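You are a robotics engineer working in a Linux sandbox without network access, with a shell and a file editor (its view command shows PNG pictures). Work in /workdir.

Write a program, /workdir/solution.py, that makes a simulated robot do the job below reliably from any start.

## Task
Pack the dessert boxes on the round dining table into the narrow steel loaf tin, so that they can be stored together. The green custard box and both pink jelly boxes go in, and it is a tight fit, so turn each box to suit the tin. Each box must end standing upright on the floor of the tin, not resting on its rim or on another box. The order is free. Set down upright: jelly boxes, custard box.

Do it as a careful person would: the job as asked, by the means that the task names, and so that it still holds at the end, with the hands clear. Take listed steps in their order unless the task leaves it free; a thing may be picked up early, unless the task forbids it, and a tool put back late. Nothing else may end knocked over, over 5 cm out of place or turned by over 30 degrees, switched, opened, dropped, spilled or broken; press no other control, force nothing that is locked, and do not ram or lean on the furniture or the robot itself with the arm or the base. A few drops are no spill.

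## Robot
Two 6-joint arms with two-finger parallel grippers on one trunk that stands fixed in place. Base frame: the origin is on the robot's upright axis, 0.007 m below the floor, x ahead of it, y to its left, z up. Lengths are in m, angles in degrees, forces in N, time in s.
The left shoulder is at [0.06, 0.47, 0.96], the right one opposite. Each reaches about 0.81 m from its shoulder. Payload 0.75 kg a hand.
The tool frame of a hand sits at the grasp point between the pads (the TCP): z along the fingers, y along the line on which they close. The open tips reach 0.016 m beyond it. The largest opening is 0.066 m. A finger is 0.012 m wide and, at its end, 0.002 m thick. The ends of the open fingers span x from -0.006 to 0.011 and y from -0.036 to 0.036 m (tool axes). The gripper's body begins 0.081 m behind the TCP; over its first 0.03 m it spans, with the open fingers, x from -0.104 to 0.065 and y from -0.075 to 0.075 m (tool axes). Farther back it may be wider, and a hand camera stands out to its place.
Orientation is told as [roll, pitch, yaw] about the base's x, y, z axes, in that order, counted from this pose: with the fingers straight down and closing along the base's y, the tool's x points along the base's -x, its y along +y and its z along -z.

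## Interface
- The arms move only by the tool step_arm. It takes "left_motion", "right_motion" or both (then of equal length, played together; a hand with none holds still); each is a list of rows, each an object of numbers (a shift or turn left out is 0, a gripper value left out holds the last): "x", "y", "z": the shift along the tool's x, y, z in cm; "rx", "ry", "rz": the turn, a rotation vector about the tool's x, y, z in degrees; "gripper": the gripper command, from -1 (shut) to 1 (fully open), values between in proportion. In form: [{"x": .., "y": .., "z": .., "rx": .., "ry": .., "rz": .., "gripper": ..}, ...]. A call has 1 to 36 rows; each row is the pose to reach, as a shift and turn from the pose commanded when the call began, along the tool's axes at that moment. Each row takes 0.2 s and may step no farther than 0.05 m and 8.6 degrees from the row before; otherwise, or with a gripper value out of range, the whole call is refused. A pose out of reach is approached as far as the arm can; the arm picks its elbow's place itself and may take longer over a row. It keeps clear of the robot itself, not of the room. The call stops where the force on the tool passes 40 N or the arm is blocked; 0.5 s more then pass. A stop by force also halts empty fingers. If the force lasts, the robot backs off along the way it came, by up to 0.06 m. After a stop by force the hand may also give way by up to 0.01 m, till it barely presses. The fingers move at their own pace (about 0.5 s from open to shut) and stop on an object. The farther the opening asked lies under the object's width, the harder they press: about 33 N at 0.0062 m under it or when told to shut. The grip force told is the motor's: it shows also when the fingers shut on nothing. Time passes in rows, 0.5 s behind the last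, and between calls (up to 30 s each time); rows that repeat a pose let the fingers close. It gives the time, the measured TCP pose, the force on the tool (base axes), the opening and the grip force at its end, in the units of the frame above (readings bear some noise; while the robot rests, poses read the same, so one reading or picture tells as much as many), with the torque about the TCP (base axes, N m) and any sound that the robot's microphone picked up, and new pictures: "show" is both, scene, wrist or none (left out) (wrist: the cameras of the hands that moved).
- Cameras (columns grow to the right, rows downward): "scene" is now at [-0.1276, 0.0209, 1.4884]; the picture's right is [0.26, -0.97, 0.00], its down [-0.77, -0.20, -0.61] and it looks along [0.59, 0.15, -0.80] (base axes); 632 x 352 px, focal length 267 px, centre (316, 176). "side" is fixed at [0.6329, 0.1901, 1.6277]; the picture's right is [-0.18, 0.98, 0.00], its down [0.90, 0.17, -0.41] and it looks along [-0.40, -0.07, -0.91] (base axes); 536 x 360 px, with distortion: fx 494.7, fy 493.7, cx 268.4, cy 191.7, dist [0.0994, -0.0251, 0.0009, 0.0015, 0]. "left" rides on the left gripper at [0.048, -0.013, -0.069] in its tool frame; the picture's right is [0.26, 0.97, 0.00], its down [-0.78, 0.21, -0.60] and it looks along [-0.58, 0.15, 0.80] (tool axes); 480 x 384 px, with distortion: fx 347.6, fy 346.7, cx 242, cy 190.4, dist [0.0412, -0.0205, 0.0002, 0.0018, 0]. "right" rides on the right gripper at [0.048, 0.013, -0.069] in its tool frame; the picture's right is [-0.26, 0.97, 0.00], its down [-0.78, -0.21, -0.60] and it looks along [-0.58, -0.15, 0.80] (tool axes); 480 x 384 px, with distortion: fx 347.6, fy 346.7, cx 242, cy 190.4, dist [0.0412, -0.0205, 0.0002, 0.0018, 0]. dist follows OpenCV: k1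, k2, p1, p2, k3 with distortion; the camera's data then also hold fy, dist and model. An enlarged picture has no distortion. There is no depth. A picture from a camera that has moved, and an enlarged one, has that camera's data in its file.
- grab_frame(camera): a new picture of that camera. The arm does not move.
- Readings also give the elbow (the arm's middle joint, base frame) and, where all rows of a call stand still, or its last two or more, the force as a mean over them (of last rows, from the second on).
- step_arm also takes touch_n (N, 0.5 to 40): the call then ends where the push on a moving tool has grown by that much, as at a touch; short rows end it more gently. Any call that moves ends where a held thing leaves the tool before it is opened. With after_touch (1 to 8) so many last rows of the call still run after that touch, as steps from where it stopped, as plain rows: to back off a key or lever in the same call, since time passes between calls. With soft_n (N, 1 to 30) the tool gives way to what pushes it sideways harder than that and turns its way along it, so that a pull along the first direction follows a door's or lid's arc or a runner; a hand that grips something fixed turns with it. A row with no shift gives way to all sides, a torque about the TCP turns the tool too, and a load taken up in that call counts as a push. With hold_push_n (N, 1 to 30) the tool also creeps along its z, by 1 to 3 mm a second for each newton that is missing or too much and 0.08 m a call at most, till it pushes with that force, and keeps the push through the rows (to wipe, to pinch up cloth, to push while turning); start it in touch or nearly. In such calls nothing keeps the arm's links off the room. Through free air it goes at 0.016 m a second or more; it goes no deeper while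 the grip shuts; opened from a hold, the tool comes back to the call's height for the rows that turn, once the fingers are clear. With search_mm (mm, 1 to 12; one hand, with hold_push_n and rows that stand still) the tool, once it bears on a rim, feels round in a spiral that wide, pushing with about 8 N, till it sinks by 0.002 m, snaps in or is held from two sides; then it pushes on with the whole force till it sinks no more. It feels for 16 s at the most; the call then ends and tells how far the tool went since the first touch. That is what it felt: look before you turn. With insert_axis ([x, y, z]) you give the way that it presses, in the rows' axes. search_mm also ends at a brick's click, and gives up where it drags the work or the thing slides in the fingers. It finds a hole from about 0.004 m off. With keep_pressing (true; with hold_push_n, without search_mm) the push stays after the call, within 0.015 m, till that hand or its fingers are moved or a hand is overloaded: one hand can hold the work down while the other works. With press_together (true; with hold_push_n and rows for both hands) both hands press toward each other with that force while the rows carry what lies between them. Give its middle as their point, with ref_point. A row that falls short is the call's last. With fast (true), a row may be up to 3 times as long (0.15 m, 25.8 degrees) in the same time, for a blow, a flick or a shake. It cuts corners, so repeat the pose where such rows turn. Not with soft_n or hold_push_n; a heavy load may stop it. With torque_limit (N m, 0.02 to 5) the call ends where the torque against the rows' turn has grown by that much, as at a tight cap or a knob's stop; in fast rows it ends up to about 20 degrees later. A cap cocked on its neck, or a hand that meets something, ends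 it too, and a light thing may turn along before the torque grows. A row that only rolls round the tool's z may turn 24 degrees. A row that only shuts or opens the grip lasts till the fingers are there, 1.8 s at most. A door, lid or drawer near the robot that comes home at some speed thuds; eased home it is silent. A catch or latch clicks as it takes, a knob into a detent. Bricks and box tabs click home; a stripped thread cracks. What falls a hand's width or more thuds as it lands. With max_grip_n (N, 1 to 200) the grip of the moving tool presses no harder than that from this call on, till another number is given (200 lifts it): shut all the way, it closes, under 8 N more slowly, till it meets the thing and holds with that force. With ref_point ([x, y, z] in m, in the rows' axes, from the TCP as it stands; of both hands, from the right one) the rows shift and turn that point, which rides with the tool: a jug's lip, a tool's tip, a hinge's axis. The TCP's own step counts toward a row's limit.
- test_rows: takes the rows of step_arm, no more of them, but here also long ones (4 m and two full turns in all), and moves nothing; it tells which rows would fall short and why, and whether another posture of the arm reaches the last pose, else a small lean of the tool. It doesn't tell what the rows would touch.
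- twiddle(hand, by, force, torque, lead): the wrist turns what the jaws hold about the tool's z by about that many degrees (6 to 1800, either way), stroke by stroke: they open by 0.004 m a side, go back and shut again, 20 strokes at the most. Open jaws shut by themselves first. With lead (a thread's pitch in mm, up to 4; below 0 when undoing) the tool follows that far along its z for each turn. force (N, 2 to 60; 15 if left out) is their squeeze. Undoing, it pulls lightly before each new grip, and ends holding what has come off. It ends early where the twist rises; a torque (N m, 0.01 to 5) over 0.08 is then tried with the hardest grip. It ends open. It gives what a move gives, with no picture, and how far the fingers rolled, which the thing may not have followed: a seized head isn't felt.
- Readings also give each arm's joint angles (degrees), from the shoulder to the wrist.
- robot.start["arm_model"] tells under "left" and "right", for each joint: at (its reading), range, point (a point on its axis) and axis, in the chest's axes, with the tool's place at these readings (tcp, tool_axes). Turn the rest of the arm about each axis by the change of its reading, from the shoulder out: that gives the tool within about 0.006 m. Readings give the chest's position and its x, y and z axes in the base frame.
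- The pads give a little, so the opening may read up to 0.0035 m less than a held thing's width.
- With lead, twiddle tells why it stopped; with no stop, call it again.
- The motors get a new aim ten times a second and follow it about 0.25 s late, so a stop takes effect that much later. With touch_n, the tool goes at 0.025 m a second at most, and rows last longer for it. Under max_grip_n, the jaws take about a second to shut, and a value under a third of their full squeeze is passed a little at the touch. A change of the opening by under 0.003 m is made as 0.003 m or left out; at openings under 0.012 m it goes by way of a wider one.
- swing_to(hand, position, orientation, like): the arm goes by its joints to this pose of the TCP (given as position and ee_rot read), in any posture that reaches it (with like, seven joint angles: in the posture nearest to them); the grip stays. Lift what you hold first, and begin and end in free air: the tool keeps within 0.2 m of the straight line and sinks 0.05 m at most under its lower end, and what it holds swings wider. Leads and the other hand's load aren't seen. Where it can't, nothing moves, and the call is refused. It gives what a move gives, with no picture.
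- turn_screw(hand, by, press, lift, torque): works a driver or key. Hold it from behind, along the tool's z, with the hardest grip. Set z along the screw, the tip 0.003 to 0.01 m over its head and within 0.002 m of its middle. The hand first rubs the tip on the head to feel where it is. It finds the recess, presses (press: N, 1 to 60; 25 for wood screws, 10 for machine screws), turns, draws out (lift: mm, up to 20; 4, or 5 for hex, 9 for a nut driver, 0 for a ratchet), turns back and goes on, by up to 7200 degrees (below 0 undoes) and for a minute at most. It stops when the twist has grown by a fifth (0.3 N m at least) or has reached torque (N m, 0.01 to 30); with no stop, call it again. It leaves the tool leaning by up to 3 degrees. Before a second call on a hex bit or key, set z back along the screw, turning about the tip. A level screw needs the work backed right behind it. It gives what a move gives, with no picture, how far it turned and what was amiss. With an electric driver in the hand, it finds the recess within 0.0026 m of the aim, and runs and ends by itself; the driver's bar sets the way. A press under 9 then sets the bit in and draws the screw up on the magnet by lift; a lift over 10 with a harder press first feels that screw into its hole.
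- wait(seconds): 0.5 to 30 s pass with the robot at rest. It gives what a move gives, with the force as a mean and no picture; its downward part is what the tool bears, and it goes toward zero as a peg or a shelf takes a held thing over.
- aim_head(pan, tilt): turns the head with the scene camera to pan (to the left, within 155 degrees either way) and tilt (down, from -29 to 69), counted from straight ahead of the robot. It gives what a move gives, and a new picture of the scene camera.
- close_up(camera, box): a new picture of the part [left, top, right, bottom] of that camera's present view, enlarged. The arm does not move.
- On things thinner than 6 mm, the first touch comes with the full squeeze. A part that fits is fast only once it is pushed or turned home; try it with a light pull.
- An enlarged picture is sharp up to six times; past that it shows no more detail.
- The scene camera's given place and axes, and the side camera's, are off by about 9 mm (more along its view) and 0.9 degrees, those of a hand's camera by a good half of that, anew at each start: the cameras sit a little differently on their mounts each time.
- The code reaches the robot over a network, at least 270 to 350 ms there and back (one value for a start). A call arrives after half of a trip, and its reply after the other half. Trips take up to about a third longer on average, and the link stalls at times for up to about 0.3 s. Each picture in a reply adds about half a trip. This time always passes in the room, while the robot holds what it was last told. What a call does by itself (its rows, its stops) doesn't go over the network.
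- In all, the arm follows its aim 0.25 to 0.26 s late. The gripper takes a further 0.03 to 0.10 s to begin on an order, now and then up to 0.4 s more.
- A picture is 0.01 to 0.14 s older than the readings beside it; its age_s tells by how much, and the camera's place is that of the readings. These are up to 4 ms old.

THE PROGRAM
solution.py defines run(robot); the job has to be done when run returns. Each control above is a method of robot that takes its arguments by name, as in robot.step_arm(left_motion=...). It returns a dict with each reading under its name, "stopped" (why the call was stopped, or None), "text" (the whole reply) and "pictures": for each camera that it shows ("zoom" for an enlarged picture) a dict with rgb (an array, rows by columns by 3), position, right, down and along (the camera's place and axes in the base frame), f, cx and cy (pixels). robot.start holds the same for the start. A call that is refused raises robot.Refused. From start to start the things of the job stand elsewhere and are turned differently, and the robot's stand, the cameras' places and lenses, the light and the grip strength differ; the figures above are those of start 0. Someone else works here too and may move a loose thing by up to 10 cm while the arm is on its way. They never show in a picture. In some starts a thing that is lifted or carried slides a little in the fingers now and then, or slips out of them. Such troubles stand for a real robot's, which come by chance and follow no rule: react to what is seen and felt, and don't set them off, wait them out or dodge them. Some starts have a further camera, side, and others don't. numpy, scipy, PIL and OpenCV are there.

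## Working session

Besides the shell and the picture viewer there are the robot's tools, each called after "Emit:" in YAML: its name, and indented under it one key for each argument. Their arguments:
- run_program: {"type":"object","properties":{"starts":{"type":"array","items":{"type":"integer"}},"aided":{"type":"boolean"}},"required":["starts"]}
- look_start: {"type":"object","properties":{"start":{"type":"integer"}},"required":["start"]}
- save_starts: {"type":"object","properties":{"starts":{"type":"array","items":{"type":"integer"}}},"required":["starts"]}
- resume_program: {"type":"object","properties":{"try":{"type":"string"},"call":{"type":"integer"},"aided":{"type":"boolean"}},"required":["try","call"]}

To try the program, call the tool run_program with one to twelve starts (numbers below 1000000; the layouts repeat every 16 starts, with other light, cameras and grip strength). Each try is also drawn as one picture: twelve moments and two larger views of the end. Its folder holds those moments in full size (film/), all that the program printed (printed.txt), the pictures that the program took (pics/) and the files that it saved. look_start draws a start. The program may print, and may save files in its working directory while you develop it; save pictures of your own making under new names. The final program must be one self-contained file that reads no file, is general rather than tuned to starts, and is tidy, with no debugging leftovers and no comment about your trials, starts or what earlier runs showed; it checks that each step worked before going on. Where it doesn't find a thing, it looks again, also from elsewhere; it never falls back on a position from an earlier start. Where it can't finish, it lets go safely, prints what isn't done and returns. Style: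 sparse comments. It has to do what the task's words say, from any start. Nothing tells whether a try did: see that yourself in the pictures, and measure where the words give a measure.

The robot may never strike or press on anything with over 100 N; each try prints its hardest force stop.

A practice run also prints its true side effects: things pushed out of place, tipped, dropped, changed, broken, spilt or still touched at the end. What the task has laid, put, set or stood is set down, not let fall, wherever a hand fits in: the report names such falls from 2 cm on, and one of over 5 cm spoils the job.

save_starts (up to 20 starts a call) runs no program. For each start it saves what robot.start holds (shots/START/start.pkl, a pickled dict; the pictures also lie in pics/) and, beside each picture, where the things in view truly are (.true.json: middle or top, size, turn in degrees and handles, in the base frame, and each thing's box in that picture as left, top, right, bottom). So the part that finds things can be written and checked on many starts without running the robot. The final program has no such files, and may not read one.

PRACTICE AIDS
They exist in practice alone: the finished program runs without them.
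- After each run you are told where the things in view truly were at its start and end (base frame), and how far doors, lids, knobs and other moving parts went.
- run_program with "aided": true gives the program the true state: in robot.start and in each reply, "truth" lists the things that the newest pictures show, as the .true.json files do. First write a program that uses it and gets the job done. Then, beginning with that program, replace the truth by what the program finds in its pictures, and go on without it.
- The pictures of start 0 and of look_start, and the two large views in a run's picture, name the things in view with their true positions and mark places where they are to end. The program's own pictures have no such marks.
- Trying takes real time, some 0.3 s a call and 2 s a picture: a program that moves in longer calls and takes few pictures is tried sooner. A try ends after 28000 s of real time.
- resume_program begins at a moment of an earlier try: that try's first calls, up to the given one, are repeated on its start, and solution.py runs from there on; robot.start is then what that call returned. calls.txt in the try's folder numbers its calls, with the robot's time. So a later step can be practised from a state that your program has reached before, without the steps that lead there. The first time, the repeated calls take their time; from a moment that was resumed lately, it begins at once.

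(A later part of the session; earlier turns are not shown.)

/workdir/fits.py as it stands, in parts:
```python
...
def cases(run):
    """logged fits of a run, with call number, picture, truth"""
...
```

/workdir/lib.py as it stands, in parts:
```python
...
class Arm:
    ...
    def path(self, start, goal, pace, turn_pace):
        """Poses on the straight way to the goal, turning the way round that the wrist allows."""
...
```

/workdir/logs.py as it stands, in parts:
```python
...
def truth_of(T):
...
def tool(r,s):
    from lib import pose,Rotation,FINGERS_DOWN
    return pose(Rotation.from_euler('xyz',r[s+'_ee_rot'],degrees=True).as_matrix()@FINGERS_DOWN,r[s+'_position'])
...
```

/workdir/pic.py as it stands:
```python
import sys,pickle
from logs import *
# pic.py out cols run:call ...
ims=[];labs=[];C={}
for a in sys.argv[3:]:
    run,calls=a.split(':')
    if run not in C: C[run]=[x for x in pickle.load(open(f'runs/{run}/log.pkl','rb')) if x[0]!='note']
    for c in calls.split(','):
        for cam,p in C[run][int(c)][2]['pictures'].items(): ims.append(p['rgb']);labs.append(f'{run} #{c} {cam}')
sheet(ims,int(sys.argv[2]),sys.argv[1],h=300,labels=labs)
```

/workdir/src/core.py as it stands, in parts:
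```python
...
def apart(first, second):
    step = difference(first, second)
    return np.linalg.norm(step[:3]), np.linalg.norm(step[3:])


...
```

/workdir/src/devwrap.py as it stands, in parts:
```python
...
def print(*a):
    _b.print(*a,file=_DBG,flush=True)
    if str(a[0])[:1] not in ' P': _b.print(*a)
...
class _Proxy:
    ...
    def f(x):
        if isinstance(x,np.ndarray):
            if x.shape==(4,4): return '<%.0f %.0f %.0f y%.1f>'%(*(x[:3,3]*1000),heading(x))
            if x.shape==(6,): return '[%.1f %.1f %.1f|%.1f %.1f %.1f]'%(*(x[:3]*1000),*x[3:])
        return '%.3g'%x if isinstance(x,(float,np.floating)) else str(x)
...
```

Emit:
run_program:
  starts: [35,36,40,43,44,45,46,47,48,49,53,57]
  aided: true

```text
start 35: the program ran to its end; ended at 242 s after 194 calls; force stops 0; side effects: none; picture: runs/007_start35/film.png
truly, at the start (base frame, m): jelly powder box middle [0.425, 0.253, 0.79], turned 0.0 degrees; loaf tin top [0.375, 0.033, 0.749], turned 0.0 degrees; jelly powder box middle [0.424, -0.187, 0.79], turned 0.0 degrees; custard powder box middle [0.505, 0.092, 0.81], turned -90.0 degrees; loaf tin middle [0.375, 0.033, 0.78], turned 0.0 degrees; kitchen timer dial middle [0.674, -0.168, 0.793], turned to 0.0 degrees (shut 0.0, open 355.0); kitchen timer middle [0.674, -0.168, 0.762], turned -90.0 degrees
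truly, at the end (base frame, m): jelly powder box middle [0.375, 0.103, 0.794], turned -1.0 degrees; loaf tin top [0.375, 0.033, 0.749], turned 0.0 degrees; jelly powder box middle [0.373, -0.041, 0.794], turned 0.0 degrees; custard powder box middle [0.371, 0.031, 0.814], turned -90.0 degrees
truly, parts that move: kitchen timer dial turns from 0 (shut) to 355 (open) degrees: 0 at the start, 0 to 0 on the way, 0 at the end
All three boxes stand in the tin.
cpu 18

start 36: the program ran to its end; ended at 301 s after 213 calls; force stops 0; side effects: jelly powder box tipped; jelly powder box was dropped, not set down; jelly powder box was let fall 9 cm into its place; picture: runs/007_start36/film.png
truly, at the start (base frame, m): jelly powder box middle [0.351, 0.318, 0.795], turned 5.0 degrees; loaf tin top [0.32, 0.095, 0.754], turned 5.0 degrees; jelly powder box middle [0.388, -0.12, 0.795], turned 5.0 degrees; custard powder box middle [0.444, 0.165, 0.815], turned -85.0 degrees; loaf tin middle [0.32, 0.095, 0.785], turned 5.0 degrees; kitchen timer dial middle [0.635, -0.08, 0.798], turned to 0.0 degrees (shut 0.0, open 355.0); kitchen timer middle [0.635, -0.08, 0.768], turned -85.0 degrees; round dining table middle [0.619, 0.12, 0.373], turned -85.0 degrees
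truly, at the end (base frame, m): jelly powder box middle [0.347, 0.265, 0.764], turned 3.0 degrees; loaf tin top [0.32, 0.095, 0.754], turned 5.0 degrees; jelly powder box middle [0.326, 0.022, 0.799], turned 6.0 degrees; custard powder box middle [0.319, 0.095, 0.819], turned -85.0 degrees
truly, parts that move: kitchen timer dial turns from 0 (shut) to 355 (open) degrees: 0 at the start, 0 to 0 on the way, 0 at the end
!! 32 ['stopped in row 4 (left hand): the held thing left the tool; the commanded pose is now the measured one']
Looking again: stopped in row 4 (left hand): the held thing left the tool; the commanded pose is now the measured one
!! 122 ['stopped in row 6 (left hand): the held thing left the tool; the commanded pose is now the measured one']
Looking again: stopped in row 6 (left hand): the held thing left the tool; the commanded pose is now the measured one
Not done: 1 jelly box(es) not standing in the tin.
cpu 49

start 40: the program ran to its end; ended at 310 s after 227 calls; force stops 0; side effects: none; picture: runs/007_start40/film.png
truly, at the start (base frame, m): jelly powder box middle [0.473, 0.319, 0.79], turned 4.0 degrees; loaf tin top [0.439, 0.096, 0.749], turned 4.0 degrees; jelly powder box middle [0.505, -0.119, 0.79], turned 4.0 degrees; custard powder box middle [0.564, 0.166, 0.81], turned -86.0 degrees; loaf tin middle [0.439, 0.096, 0.78], turned 4.0 degrees
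truly, at the end (base frame, m): jelly powder box middle [0.432, 0.167, 0.794], turned 4.0 degrees; loaf tin top [0.439, 0.096, 0.749], turned 4.0 degrees; jelly powder box middle [0.441, 0.024, 0.794], turned 4.0 degrees; custard powder box middle [0.436, 0.094, 0.814], turned -86.0 degrees
truly, parts that move: kitchen timer dial turns from 0 (shut) to 355 (open) degrees: 0 at the start, 0 to 0 on the way, 0 at the end
All three boxes stand in the tin.
cpu 30

start 43: the program ran to its end; ended at 465 s after 327 calls; force stops 0; side effects: none; picture: runs/007_start43/film.png
truly, at the start (base frame, m): jelly powder box middle [0.414, 0.326, 0.8], turned 4.0 degrees; loaf tin top [0.379, 0.103, 0.759], turned 4.0 degrees; jelly powder box middle [0.444, -0.113, 0.8], turned 4.0 degrees; custard powder box middle [0.505, 0.172, 0.82], turned -86.0 degrees; loaf tin middle [0.379, 0.103, 0.79], turned 4.0 degrees; kitchen timer dial middle [0.692, -0.077, 0.803], turned to 0.0 degrees (shut 0.0, open 355.0); kitchen timer middle [0.692, -0.077, 0.772], turned -86.0 degrees
truly, at the end (base frame, m): jelly powder box middle [0.373, 0.177, 0.804], turned 3.0 degrees; loaf tin top [0.379, 0.103, 0.759], turned 4.0 degrees; jelly powder box middle [0.382, 0.032, 0.804], turned -177.0 degrees; custard powder box middle [0.379, 0.105, 0.824], turned -86.0 degrees
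truly, parts that move: kitchen timer dial turns from 0 (shut) to 355 (open) degrees: 0 at the start, 0 to 0 on the way, 0 at the end
Looking again: the jelly box is not where it was
Looking again: the jelly box is not where it was
Looking again: the jelly box is not where it was
Looking again: the jelly box is not where it was
Looking again: the jelly box is not where it was
Looking again: the jelly box is not where it was
Looking again: the jelly box is not where it was
Looking again: the jelly box is not where it was
Looking again: the jelly box is not where it was
All three boxes stand in the tin.
cpu 79

start 44: the program ran to its end; ended at 320 s after 243 calls; force stops 0; side effects: loaf tin was pushed out of place; picture: runs/007_start44/film.png
truly, at the start (base frame, m): jelly powder box middle [0.365, 0.293, 0.786], turned 5.0 degrees; loaf tin top [0.336, 0.07, 0.745], turned 5.0 degrees; jelly powder box middle [0.407, -0.145, 0.786], turned 5.0 degrees; custard powder box middle [0.46, 0.142, 0.806], turned -85.0 degrees; loaf tin middle [0.336, 0.07, 0.776], turned 5.0 degrees; round dining table middle [0.635, 0.098, 0.364], turned -85.0 degrees
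truly, at the end (base frame, m): jelly powder box middle [0.321, 0.089, 0.79], turned 6.0 degrees; loaf tin top [0.327, 0.017, 0.745], turned 5.0 degrees; jelly powder box middle [0.331, -0.055, 0.79], turned 5.0 degrees; custard powder box middle [0.323, 0.022, 0.81], turned -83.0 degrees
truly, parts that move: kitchen timer dial turns from 0 (shut) to 355 (open) degrees: 0 at the start, 0 to 0 on the way, 0 at the end
!! 25 ['stopped in row 6 (right hand): the held thing left the tool; the commanded pose is now the measured one']
Looking again: stopped in row 6 (right hand): the held thing left the tool; the commanded pose is now the measured one
!! 176 ['stopped in row 6 (left hand): the held thing left the tool; the commanded pose is now the measured one']
Looking again: stopped in row 6 (left hand): the held thing left the tool; the commanded pose is now the measured one
All three boxes stand in the tin.
cpu 26

start 45: the program ran to its end; ended at 277 s after 212 calls; force stops 0; side effects: none; picture: runs/007_start45/film.png
truly, at the start (base frame, m): jelly powder box middle [0.423, 0.349, 0.797], turned 5.0 degrees; loaf tin top [0.39, 0.126, 0.756], turned 5.0 degrees; jelly powder box middle [0.457, -0.09, 0.797], turned 5.0 degrees; custard powder box middle [0.515, 0.196, 0.817], turned -85.0 degrees; loaf tin middle [0.39, 0.126, 0.787], turned 5.0 degrees; kitchen timer dial middle [0.705, -0.05, 0.8], turned to 0.0 degrees (shut 0.0, open 355.0); kitchen timer middle [0.705, -0.05, 0.769], turned -85.0 degrees; round dining table middle [0.689, 0.149, 0.375], turned -85.0 degrees
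truly, at the end (base frame, m): jelly powder box middle [0.383, 0.196, 0.801], turned 4.0 degrees; loaf tin top [0.39, 0.126, 0.756], turned 5.0 degrees; jelly powder box middle [0.396, 0.051, 0.801], turned 4.0 degrees; custard powder box middle [0.388, 0.122, 0.821], turned -85.0 degrees
truly, parts that move: kitchen timer dial turns from 0 (shut) to 355 (open) degrees: 0 at the start, 0 to 0 on the way, 0 at the end
All three boxes stand in the tin.
cpu 27

start 46: the program ran to its end; ended at 230 s after 181 calls; force stops 0; side effects: none; picture: runs/007_start46/film.png
truly, at the start (base frame, m): jelly powder box middle [0.416, 0.247, 0.799], turned -3.0 degrees; loaf tin top [0.355, 0.03, 0.758], turned -3.0 degrees; jelly powder box middle [0.393, -0.192, 0.799], turned -3.0 degrees; custard powder box middle [0.488, 0.083, 0.819], turned -93.0 degrees; loaf tin middle [0.355, 0.03, 0.789], turned -3.0 degrees; kitchen timer dial middle [0.644, -0.185, 0.802], turned to 0.0 degrees (shut 0.0, open 355.0); kitchen timer middle [0.644, -0.185, 0.771], turned -93.0 degrees
truly, at the end (base frame, m): jelly powder box middle [0.359, 0.1, 0.803], turned -3.0 degrees; loaf tin top [0.355, 0.03, 0.758], turned -3.0 degrees; jelly powder box middle [0.35, -0.044, 0.803], turned -3.0 degrees; custard powder box middle [0.351, 0.024, 0.823], turned -94.0 degrees
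truly, parts that move: kitchen timer dial turns from 0 (shut) to 355 (open) degrees: 0 at the start, 0 to 0 on the way, 0 at the end
All three boxes stand in the tin.
cpu 18

start 47: the program ran to its end; ended at 230 s after 178 calls; force stops 0; side effects: none; picture: runs/007_start47/film.png
truly, at the start (base frame, m): jelly powder box middle [0.399, 0.276, 0.802], turned 7.0 degrees; loaf tin top [0.375, 0.052, 0.761], turned 7.0 degrees; jelly powder box middle [0.45, -0.161, 0.802], turned 7.0 degrees; custard powder box middle [0.497, 0.126, 0.822], turned -83.0 degrees; loaf tin middle [0.375, 0.052, 0.792], turned 7.0 degrees; kitchen timer dial middle [0.696, -0.112, 0.805], turned to 0.0 degrees (shut 0.0, open 355.0); kitchen timer middle [0.696, -0.112, 0.774], turned -83.0 degrees
truly, at the end (base frame, m): jelly powder box middle [0.365, 0.122, 0.806], turned 7.0 degrees; loaf tin top [0.375, 0.052, 0.761], turned 7.0 degrees; jelly powder box middle [0.381, -0.018, 0.806], turned 7.0 degrees; custard powder box middle [0.374, 0.052, 0.826], turned -83.0 degrees
truly, parts that move: kitchen timer dial turns from 0 (shut) to 355 (open) degrees: 0 at the start, 0 to 0 on the way, 0 at the end
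All three boxes stand in the tin.
cpu 18

start 48: the program ran to its end; ended at 289 s after 231 calls; force stops 0; side effects: none; picture: runs/007_start48/film.png
truly, at the start (base frame, m): jelly powder box middle [0.413, 0.368, 0.79], turned 7.0 degrees; loaf tin top [0.389, 0.144, 0.749], turned 7.0 degrees; jelly powder box middle [0.465, -0.069, 0.79], turned 7.0 degrees; custard powder box middle [0.511, 0.219, 0.81], turned -83.0 degrees; loaf tin middle [0.389, 0.144, 0.78], turned 7.0 degrees
truly, at the end (base frame, m): jelly powder box middle [0.38, 0.215, 0.794], turned 6.0 degrees; loaf tin top [0.389, 0.143, 0.749], turned 7.0 degrees; jelly powder box middle [0.396, 0.072, 0.794], turned 7.0 degrees; custard powder box middle [0.388, 0.142, 0.814], turned -84.0 degrees
truly, parts that move: kitchen timer dial turns from 0 (shut) to 355 (open) degrees: 0 at the start, 0 to 0 on the way, 0 at the end
All three boxes stand in the tin.
cpu 28

start 49: the program ran to its end; ended at 225 s after 181 calls; force stops 0; side effects: none; picture: runs/007_start49/film.png
truly, at the start (base frame, m): jelly powder box middle [0.378, 0.277, 0.793], turned 3.0 degrees; loaf tin top [0.34, 0.055, 0.752], turned 3.0 degrees; jelly powder box middle [0.401, -0.162, 0.793], turned 3.0 degrees; custard powder box middle [0.466, 0.122, 0.813], turned -87.0 degrees; loaf tin middle [0.34, 0.055, 0.783], turned 3.0 degrees; kitchen timer dial middle [0.65, -0.129, 0.796], turned to 0.0 degrees (shut 0.0, open 355.0); kitchen timer middle [0.65, -0.129, 0.766], turned -87.0 degrees; round dining table middle [0.639, 0.071, 0.371], turned -87.0 degrees
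truly, at the end (base frame, m): jelly powder box middle [0.335, 0.127, 0.797], turned 2.0 degrees; loaf tin top [0.34, 0.055, 0.752], turned 3.0 degrees; jelly powder box middle [0.344, -0.018, 0.797], turned 3.0 degrees; custard powder box middle [0.337, 0.055, 0.817], turned -86.0 degrees
truly, parts that move: kitchen timer dial turns from 0 (shut) to 355 (open) degrees: 0 at the start, 0 to 0 on the way, 0 at the end
All three boxes stand in the tin.
cpu 19

start 53: the program ran to its end; ended at 301 s after 225 calls; force stops 0; side effects: none; picture: runs/007_start53/film.png
truly, at the start (base frame, m): jelly powder box middle [0.468, 0.339, 0.796], turned 4.0 degrees; loaf tin top [0.432, 0.117, 0.755], turned 4.0 degrees; jelly powder box middle [0.496, -0.1, 0.796], turned 4.0 degrees; custard powder box middle [0.558, 0.185, 0.816], turned -86.0 degrees; loaf tin middle [0.432, 0.117, 0.786], turned 4.0 degrees; kitchen timer dial middle [0.744, -0.064, 0.799], turned to 0.0 degrees (shut 0.0, open 355.0); kitchen timer middle [0.744, -0.064, 0.768], turned -86.0 degrees
truly, at the end (base frame, m): jelly powder box middle [0.428, 0.188, 0.8], turned 3.0 degrees; loaf tin top [0.432, 0.116, 0.755], turned 4.0 degrees; jelly powder box middle [0.435, 0.045, 0.8], turned 3.0 degrees; custard powder box middle [0.432, 0.118, 0.82], turned -87.0 degrees
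truly, parts that move: kitchen timer dial turns from 0 (shut) to 355 (open) degrees: 0 at the start, 0 to 0 on the way, 0 at the end
All three boxes stand in the tin.
cpu 27

start 57: the program ran to its end; ended at 245 s after 191 calls; force stops 0; side effects: none; picture: runs/007_start57/film.png
truly, at the start (base frame, m): jelly powder box middle [0.447, 0.289, 0.789], turned -2.0 degrees; loaf tin top [0.388, 0.072, 0.748], turned -2.0 degrees; jelly powder box middle [0.429, -0.15, 0.789], turned -2.0 degrees; custard powder box middle [0.52, 0.126, 0.809], turned -92.0 degrees; loaf tin middle [0.388, 0.072, 0.779], turned -2.0 degrees; kitchen timer dial middle [0.679, -0.141, 0.792], turned to 0.0 degrees (shut 0.0, open 355.0); kitchen timer middle [0.679, -0.141, 0.762], turned -92.0 degrees
truly, at the end (base frame, m): jelly powder box middle [0.391, 0.142, 0.793], turned -3.0 degrees; loaf tin top [0.388, 0.072, 0.748], turned -2.0 degrees; jelly powder box middle [0.384, -0.001, 0.793], turned -2.0 degrees; custard powder box middle [0.389, 0.071, 0.813], turned -92.0 degrees
truly, parts that move: kitchen timer dial turns from 0 (shut) to 355 (open) degrees: 0 at the start, 0 to 0 on the way, 0 at the end
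All three boxes stand in the tin.
cpu 18
```

```bash
cd /workdir && cat > tr.py <<'E'
import sys,pickle
from logs import *
run=sys.argv[1]; a,b=int(sys.argv[2]),int(sys.argv[3])
L=[x for x in pickle.load(open(f'runs/{run}/log.pkl','rb')) if x[0]!='note']
for n in range(a,b+1):
    name,kw,r=L[n]; s=[x for x in('left','right') if x+'_motion' in kw]
    if s: s=s[0]; print(n,'t%.1f'%r['t'],s[0],len(kw[s+'_motion']),np.array(r[s+'_position'])*1000,np.array(r[s+'_ee_rot']),'w%.1f'%(r[s+'_width']*1000),r[s+'_finger_force'],np.array(r[s+'_ft_force']),(r['stopped'] or '')[:17])
    else: print(n,name,{k[0]:[np.round(np.r_[f[:3,3]*1000]).astype(int).tolist() for f in v] for k,v in truth_of(r.get('truth') or []).items()})
E
python3 - <<'E'
import sys; sys.path.insert(0,'/workdir')
from logs import *
L=[x for x in pickle.load(open('runs/007_start44/log.pkl','rb')) if x[0]!='note']; last=None
for n,(name,kw,r) in enumerate(L):
    t=truth_of(r.get('truth') or [])['tin']
    if t and (last is None or np.abs(t[0]-last).max()>.002): print(n,t[0][:3,3]*1000); last=t[0]
E
grep -E "PLAN|Look" runs/007_start44/dbg.txt | cut -c1-70; python3 tr.py 007_start36 19 34; grep -E "moved|sight|Look|PLAN" runs/007_start43/dbg.txt | sed -n 4,16p
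```

```text
0 [336.  70. 776.]
56 [328.  20. 776.]
57 [327.  17. 776.]
 #8 PLAN jelly 1.91 right 0 0 0.018 -1 <333 -8 807 y5.0>
Looking again: stopped in row 6 (right hand): the held thing left the 
 #33 PLAN jelly 1.9 left 0 0 0.018 1 <320 137 807 y5.0>
 #100 PLAN jelly 1.77 right 0 0 0.018 -1 <323 -60 807 y4.6>
 #154 PLAN custard 1.09 left 180 0 0.018 0 <317 12 827 y94.6>
Looking again: stopped in row 6 (left hand): the held thing left the t
 #184 PLAN custard 1.05 left 180 0 0.018 0 <317 12 827 y94.6>
19 grab_frame {'j': [[351, 318, 795], [388, -120, 795]], 'c': [[444, 165, 815]], 't': [[320, 95, 785]]}
20 t32.7 l 2 [349.5 318.9 819.2] [ 2.9 -0.6  1.9] w66.0 0.1 [-11.7   7.    2.3] 
21 t34.0 l 2 [350.4 318.5 820.2] [ 3.  -0.5  1.6] w66.0 0.1 [-6.5  3.9 -3.6] 
22 grab_frame {'j': [[351, 318, 795], [388, -120, 795]], 'c': [[444, 165, 815]], 't': [[320, 95, 785]]}
23 t37.2 l 1 [351.7 317.9 821.1] [ 3.  -0.6  1.5] w27.0 14.0 [-4.7  3.  -0.7] 
24 grab_frame {'j': [[351, 317, 796], [388, -120, 795]], 'c': [[444, 165, 815]], 't': [[320, 95, 785]]}
25 close_up {'j': [[351, 317, 796], [388, -120, 795]], 'c': [[444, 165, 815]], 't': [[320, 95, 785]]}
26 close_up {'j': [[351, 317, 796], [388, -120, 795]], 'c': [[444, 165, 815]], 't': [[320, 95, 785]]}
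27 close_up {'j': [[351, 317, 796], [388, -120, 795]], 'c': [[444, 165, 815]], 't': [[320, 95, 785]]}
28 close_up {'j': [[351, 317, 796], [388, -120, 795]], 'c': [[444, 165, 815]], 't': [[320, 95, 785]]}
29 t43.3 l 8 [351.1 318.2 915.3] [ 3.1 -0.7  1.4] w27.2 12.0 [  0.6  -0.6 -11.5] 
30 grab_frame {'j': [[347, 317, 856], [388, -120, 795]], 'c': [[444, 165, 815]], 't': [[320, 95, 785]]}
31 t45.2 l 1 [351.  318.2 915.5] [ 3.1 -0.7  1.4] w27.2 11.9 [ -0.7  -1.2 -11.6] 
32 t47.4 l 9 [341.  277.1 917.3] [ 3.3 -0.6  1.1] w0.0 0.1 [-1.9  2.2 -1.4] stopped in row 4 
33 t48.5 l 1 [341.  277.1 917.3] [ 3.3 -0.6  1.1] w0.0 0.2 [-1.8  1.3 -1.4] 
34 t51.0 l 8 [ 277.1  470.  1057.7] [-0.6  0.   0.2] w0.0 0.0 [ 1.2 -1.  -9.8] 
 #62 PLAN jelly 6.46 right 0 -5 0.018 None <260 45 784 y3.4>
 #64 sight [7.4 -3.5 0.0|-1.8 -2.7 3.0] 0.99 4.51
 #65 moved [0.7 -0.2 -0.7|0.1 -0.6 -0.0] 1 6.92
 #126 PLAN jelly 2.14 left 0 0 0.018 -1 <404 28 788 y3.4>
 #128 sight [-0.6 6.2 5.7|0.6 -3.6 3.0] 0.84 4.81
 #129 moved [-0.8 0.5 0.3|-0.0 -0.0 1.5] 0.461 4
Looking again: the jelly box is not where it was
 #136 PLAN jelly 2.14 left 0 0 0.018 -1 <404 28 788 y3.4>
 #138 sight [0.7 7.1 4.5|1.3 -3.6 3.1] 0.932 4.28
 #139 moved [-0.5 0.1 -0.0|-0.0 -0.0 0.3] 0.566 4.54
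Looking again: the jelly box is not where it was
 #146 PLAN jelly 4.14 left 0 0 0.018 -1 <404 28 788 y3.4>
 #148 sight [0.7 6.7 4.4|0.8 -4.1 2.9] 0.911 4.38
```

```bash
cd /workdir && python3 tr.py 007_start44 50 58 | cut -c1-150; sed -n '/#54 /,/#70 /p' runs/007_start44/dbg.txt | grep -E "rim|held|tin" | head; grep -E "#(24|30) " runs/007_start36/dbg.txt; for a in "007_start36 122" "007_start44 25" "007_start44 176" "006_start36 206" "006_start37 87"; do set -- $a; echo == $a; python3 tr.py $1 $(($2-7)) $2 | grep -v close_up | cut -c1-110; done; python3 pic.py /tmp/a.png 3 007_start36:24,30 007_start43:129 007_start44:56
```

```text
50 close_up {'j': [[365, 293, 786], [395, -148, 786]], 'c': [[460, 142, 806]], 't': [[336, 70, 776]]}
51 close_up {'j': [[365, 293, 786], [395, -148, 786]], 'c': [[460, 142, 806]], 't': [[336, 70, 776]]}
52 close_up {'j': [[365, 293, 786], [395, -148, 786]], 'c': [[460, 142, 806]], 't': [[336, 70, 776]]}
53 t75.6 l 8 [364.9 297.3 906.5] [1.7 2.2 1.5] w27.3 12.9 [ -0.9   0.6 -10.4] 
54 grab_frame {'j': [[363, 293, 855], [395, -148, 786]], 'c': [[460, 142, 806]], 't': [[336, 70, 776]]}
55 t77.5 l 1 [364.9 297.3 906.7] [1.7 2.2 1.5] w27.3 12.5 [ -0.7   1.2 -11.9] 
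56 t80.3 l 9 [330.8 148.7 904.1] [2.5 2.3 1.4] w27.3 12.1 [-10.7  13.8  -2.8] 
57 t81.5 l 2 [327.5 146.3 903. ] [2.1 3.3 1.6] w27.3 12.6 [-3.7  4.4  2.8] 
58 grab_frame {'j': [[322, 141, 852], [395, -148, 786]], 'c': [[460, 142, 806]], 't': [[327, 17, 776]]}
 #59 rim [-13.3 -15.5 0.0|0.0 -0.0 -0.2] 0.621 6.54
 #61 tin <317 13 793 y94.7> 1 6.42
 #68 rim [-0.7 -0.2 -0.0|0.0 -0.0 0.2] 0.997 7.58
 #68 held [-5.5 -3.4 0.0|-0.4 -0.7 -0.0] 0.964 5.08 off [-5.4 -3.9 -0.1|0.1 -1.1 0.2]
 #24 hold [-0.5 -0.0 -1.1|-0.1 -0.4 -0.0] 0.998 3.92 0.027
 #30 hold [0.3 -0.7 -1.0|0.1 0.0 -0.0] 0.263 3.71 0.0272
== 007_start36 122
115 grab_frame {'j': [[347, 265, 764], [326, 22, 799]], 'c': [[444, 165, 815]], 't': [[320, 95, 785]]}
116 t164.1 l 1 [447.2 168.2 860.4] [  1.8   9.  -86.8] w47.3 12.2 [-14.4  14.3  -0.3] 
117 grab_frame {'j': [[347, 265, 764], [326, 22, 799]], 'c': [[444, 165, 816]], 't': [[320, 95, 785]]}
122 t173.8 l 9 [446.1 167.8 939.7] [  1.6   9.3 -86.7] w1.8 0.2 [ 5.3 -3.4  1.6] stopped in row 6 
== 007_start44 25
18 grab_frame {'j': [[365, 293, 786], [407, -145, 786]], 'c': [[460, 142, 806]], 't': [[336, 70, 776]]}
19 t31.8 r 1 [ 403.  -148.6  811.4] [0.  2.2 3.2] w27.0 16.3 [-2.3 -1.2  4.1] 
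20 grab_frame {'j': [[365, 293, 786], [407, -145, 786]], 'c': [[460, 142, 806]], 't': [[336, 70, 776]]}
25 t38.4 r 8 [ 403.8 -150.1  878.8] [-0.1  2.2  3.1] w0.0 24.9 [6.1 7.2 3.2] stopped in row 6 
== 007_start44 176
169 grab_frame {'j': [[321, 89, 790], [331, -55, 790]], 'c': [[460, 142, 806]], 't': [[327, 17, 776]]}
170 t226.4 l 1 [462.6 147.4 851. ] [ -1.7   3.4 -88.1] w47.3 13.1 [ 8.9 -6.8  7.6] 
171 grab_frame {'j': [[321, 89, 790], [331, -55, 790]], 'c': [[460, 142, 806]], 't': [[327, 17, 776]]}
176 t232.7 l 9 [460.  147.5 919.4] [ -2.1   3.7 -88. ] w23.5 0.1 [-7.6  5.9 -2.4] stopped in row 6 
== 006_start36 206
199 grab_frame {'j': [[347, 309, 795], [388, -120, 795]], 'c': [[444, 165, 815]], 't': [[320, 95, 785]]}
200 t285.9 l 1 [346.  309.2 820. ] [ 4.  -0.2 -3.2] w27.2 14.0 [ 8.3 -5.7  0.8] 
201 grab_frame {'j': [[348, 309, 796], [388, -120, 795]], 'c': [[444, 165, 815]], 't': [[320, 95, 785]]}
206 t298.3 l 8 [346.4 309.7 907.6] [ 4.  -0.3 -3.1] w0.8 0.1 [ 5.8 -2.6  3.1] stopped in row 7 
== 006_start37 87
82 t144.0 r 8 [493.2 -99.8 903.5] [ 0.  -4.   3.2] w27.4 13.5 [ -3.5  -2.7 -10.4] 
83 t145.2 r 2 [493.3 -99.  912.9] [ 0.7 -4.5  3.6] w27.4 13.3 [26.5 24.9  1.6] 
84 grab_frame {'j': [[426, 190, 799], [493, -99, 861]], 'c': [[558, 185, 815]], 't': [[432, 117, 785]]}
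85 t146.8 r 1 [493.3 -99.  912.9] [ 0.7 -4.5  3.6] w27.4 13.6 [26.8 24.5  1.6] 
86 t150.0 r 12 [288.8  -2.2 916.5] [ 0.1 -5.4  3.5] w27.4 13.6 [12.8 26.5  0.2] 
87 t152.7 r 6 [284.4  -0.9 856.4] [ 1.7 -4.6  3. ] w7.2 0.1 [1.4 5.5 2. ] stopped in row 6 
```

View /tmp/a.png

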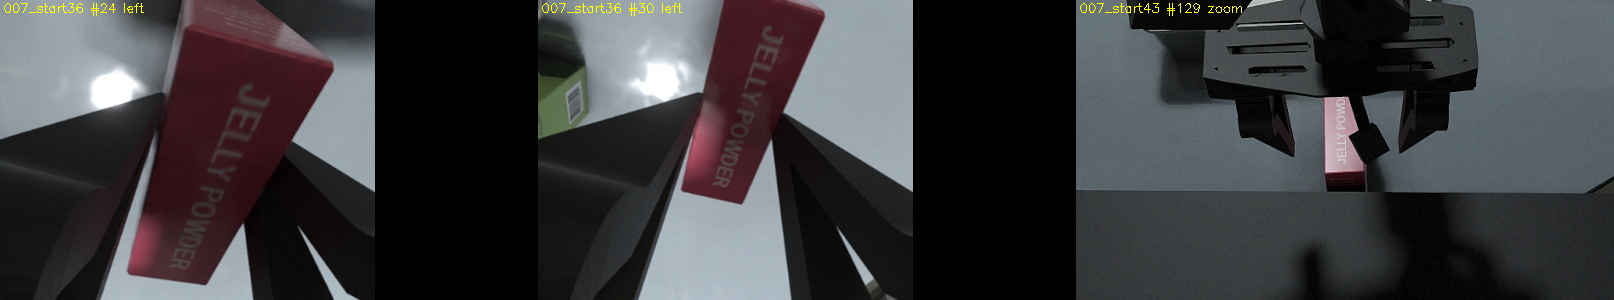

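```bash
cd /workdir && cat > s1.py <<'E'
from fits import *
S=[]
for run in sorted(r.split('/')[1] for g in sys.argv[1:] for r in glob.glob(f'runs/{g}*')):
    rows=[]
    for c in cases(run):
        if c['what']=='sight': rows.append([])
        if c['what']=='hold' and c['truth']:
            T=tool(c['last'],c['cam']); B=truth_of(c['truth'])[c['kind']]
            if not B: continue
            b=min(B,key=lambda b:apart(b,T)[0]); rows[-1].append(((T[2,3]-b[2,3])*1000,c['support'],c['n'],c['kind'][0]))
    for r in rows:
        if len(r)>1:
            d=np.diff([x[0] for x in r])
            if np.abs(d).max()>3: print(run,r[0][2:],d,np.round([x[1] for x in r],2).tolist())
            else: S+=[(round(x[1],2),run,x[2]) for x in r]
print([(float(a),b,c) for a,b,c in sorted(S)[:12]])
E
python3 s1.py 007; python3 s1.py 006 | head -20; grep -h moved runs/007*/dbg.txt | awk '{print $(NF-1)}' | sort -n | head -22 | tr '\n' ' '; echo; grep -h " held \[" runs/007*/dbg.txt | sed 's/.*\] \([0-9.]* [0-9.]*\) off.*/\1/' | sort -n | head -8 | tr '\n' ';'; echo;  grep -h approach runs/007*/dbg.txt | awk '{print $(NF-1)}' | sort -n | head -10 | tr '\n' ' '; echo; grep -h touch runs/007*/dbg.txt | sed 's/.* \([-0-9.]*\) \[.*/\1/' | sort -n | tr '\n' ' '
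```

```text
007_start36 (24, 'j') [34.2] [1.0, 0.26]
007_start44 (48, 'j') [26.  -0.5 -0.1 -0.3 -0.6  0.3  0.1] [1.0, 0.48, 0.87, 0.98, 0.97, 0.98, 1.0, 0.99]
007_start44 (201, 'c') [ 3.8  5.1 -1.1  7.8 -0.3  6. ] [0.99, 1.0, 1.0, 1.0, 1.0, 0.99, 0.99]
007_start48 (78, 'j') [-0.4  3.7  0.4  0.  -0.4] [1.0, 1.0, 1.0, 1.0, 1.0, 1.0]
007_start48 (135, 'j') [ 0.4 -0.5  0.3  3.8 -0.  -0.3] [1.0, 1.0, 1.0, 0.99, 0.99, 1.0, 1.0]
[(0.83, '007_start45', 171), (0.83, '007_start45', 178), (0.83, '007_start45', 181), (0.83, '007_start45', 190), (0.83, '007_start45', 194), (0.89, '007_start46', 151), (0.89, '007_start46', 159), (0.89, '007_start46', 163), (0.9, '007_start46', 136), (0.9, '007_start46', 143), (0.9, '007_start46', 146), (0.91, '007_start57', 173)]
006_start36 (21, 'j') [ -0.2  -0.2  -1.1   0.    0.7   0.1   0.1  -0.1   1.   -0.8 -20.7   0.    0.4] [0.7799999713897705, 0.8100000023841858, 0.8399999737739563, 0.8399999737739563, 0.8299999833106995, 0.8399999737739563, 0.8399999737739563, 0.8399999737739563, 0.8299999833106995, 0.9700000286102295, 0.9100000262260437, 0.5099999904632568, 0.5199999809265137, 0.5199999809265137]
006_start36 (130, 'j') [ 0.  -1.   0.5 -0.4 -0.1 -0.5  0.3 -0.6  7.1 -0.1  0. ] [0.8600000143051147, 0.9800000190734863, 0.9300000071525574, 0.9900000095367432, 0.9900000095367432, 1.0, 0.9900000095367432, 0.9900000095367432, 0.9800000190734863, 1.0, 1.0, 1.0]
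006_start36 (347, 'c') [-0.3  0.8 -0.2  6.7 -0.8] [0.9900000095367432, 0.9900000095367432, 0.9900000095367432, 0.9900000095367432, 0.9700000286102295, 0.9599999785423279]
006_start37 (22, 'j') [ 0.5 -0.8  0.1 -0.2  4. ] [1.0, 0.9900000095367432, 0.9900000095367432, 0.9900000095367432, 1.0, 1.0]
006_start37 (77, 'j') [28.9] [1.0, 0.4399999976158142]
006_start38 (75, 'j') [27.3 -0.2  0.9 -0.2] [0.7799999713897705, 0.6100000143051147, 0.9800000190734863, 0.9200000166893005, 0.8899999856948853]
006_start39 (19, 'j') [ 0.4  5.3  4.5 -0.8  1.2] [1.0, 1.0, 1.0, 1.0, 1.0, 0.9700000286102295]
006_start39 (74, 'j') [ 3.4 -0.3 -0.1 -0.5  0.1] [1.0, 1.0, 1.0, 1.0, 1.0, 0.9399999976158142]
006_start39 (133, 'c') [-0.4  3.5  0.7 -0.3  5.8] [0.9900000095367432, 1.0, 0.9800000190734863, 0.9800000190734863, 1.0, 0.9900000095367432]
006_start43 (146, 'j') [ 0.3 -3.3 -0.9  0.  -0.9  1.1  0.   0.8] [0.5199999809265137, 0.44999998807907104, 0.49000000953674316, 0.47999998927116394, 0.7599999904632568, 0.75, 0.75, 0.7200000286102295, 0.8299999833106995]
006_start44 (24, 'c') [-0.3  4.4 -1.1  0.   0.9] [0.9800000190734863, 0.9800000190734863, 1.0, 0.9800000190734863, 0.9900000095367432, 0.9800000190734863]
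[(0.5899999737739563, '006_start42', 141), (0.6000000238418579, '006_start42', 40), (0.6100000143051147, '006_start42', 61), (0.6299999952316284, '006_start42', 44), (0.6299999952316284, '006_start42', 57), (0.6299999952316284, '006_start42', 158), (0.6399999856948853, '006_start42', 33), (0.6399999856948853, '006_start42', 151), (0.6499999761581421, '006_start42', 51), (0.6600000262260437, '006_start42', 148), (0.6800000071525574, '006_start42', 155), (0.699999988079071, '006_start42', 48)]
0.142 0.306 0.461 0.502 0.526 0.527 0.566 0.571 0.633 0.711 0.937 0.95 0.953 0.959 0.96 0.964 0.972 0.972 0.975 0.975 0.98 0.983 
0.619 1;0.625 1;0.908 4;0.937 4.75;0.941 4.54;0.942 4.58;0.948 4.62;0.955 4.79;
0.944 0.953 0.954 0.975 0.975 0.979 0.979 0.98 0.983 0.985 
-3.6 -2.4 -2.4 -2.3 -1.5 -1.4 -1.3 -1.3 -1.2 -1 -1 -1 -1 -0.9 -0.8 -0.7 -0.7 -0.6 -0.6 -0.6 -0.5 -0.5 -0.5 -0.5 -0.4 -0.4 -0.3 -0.3 -0.3 -0.3 -0.1 -0 0 0 0.1 0.2 0.3 6.8 8.3 10.5 
```

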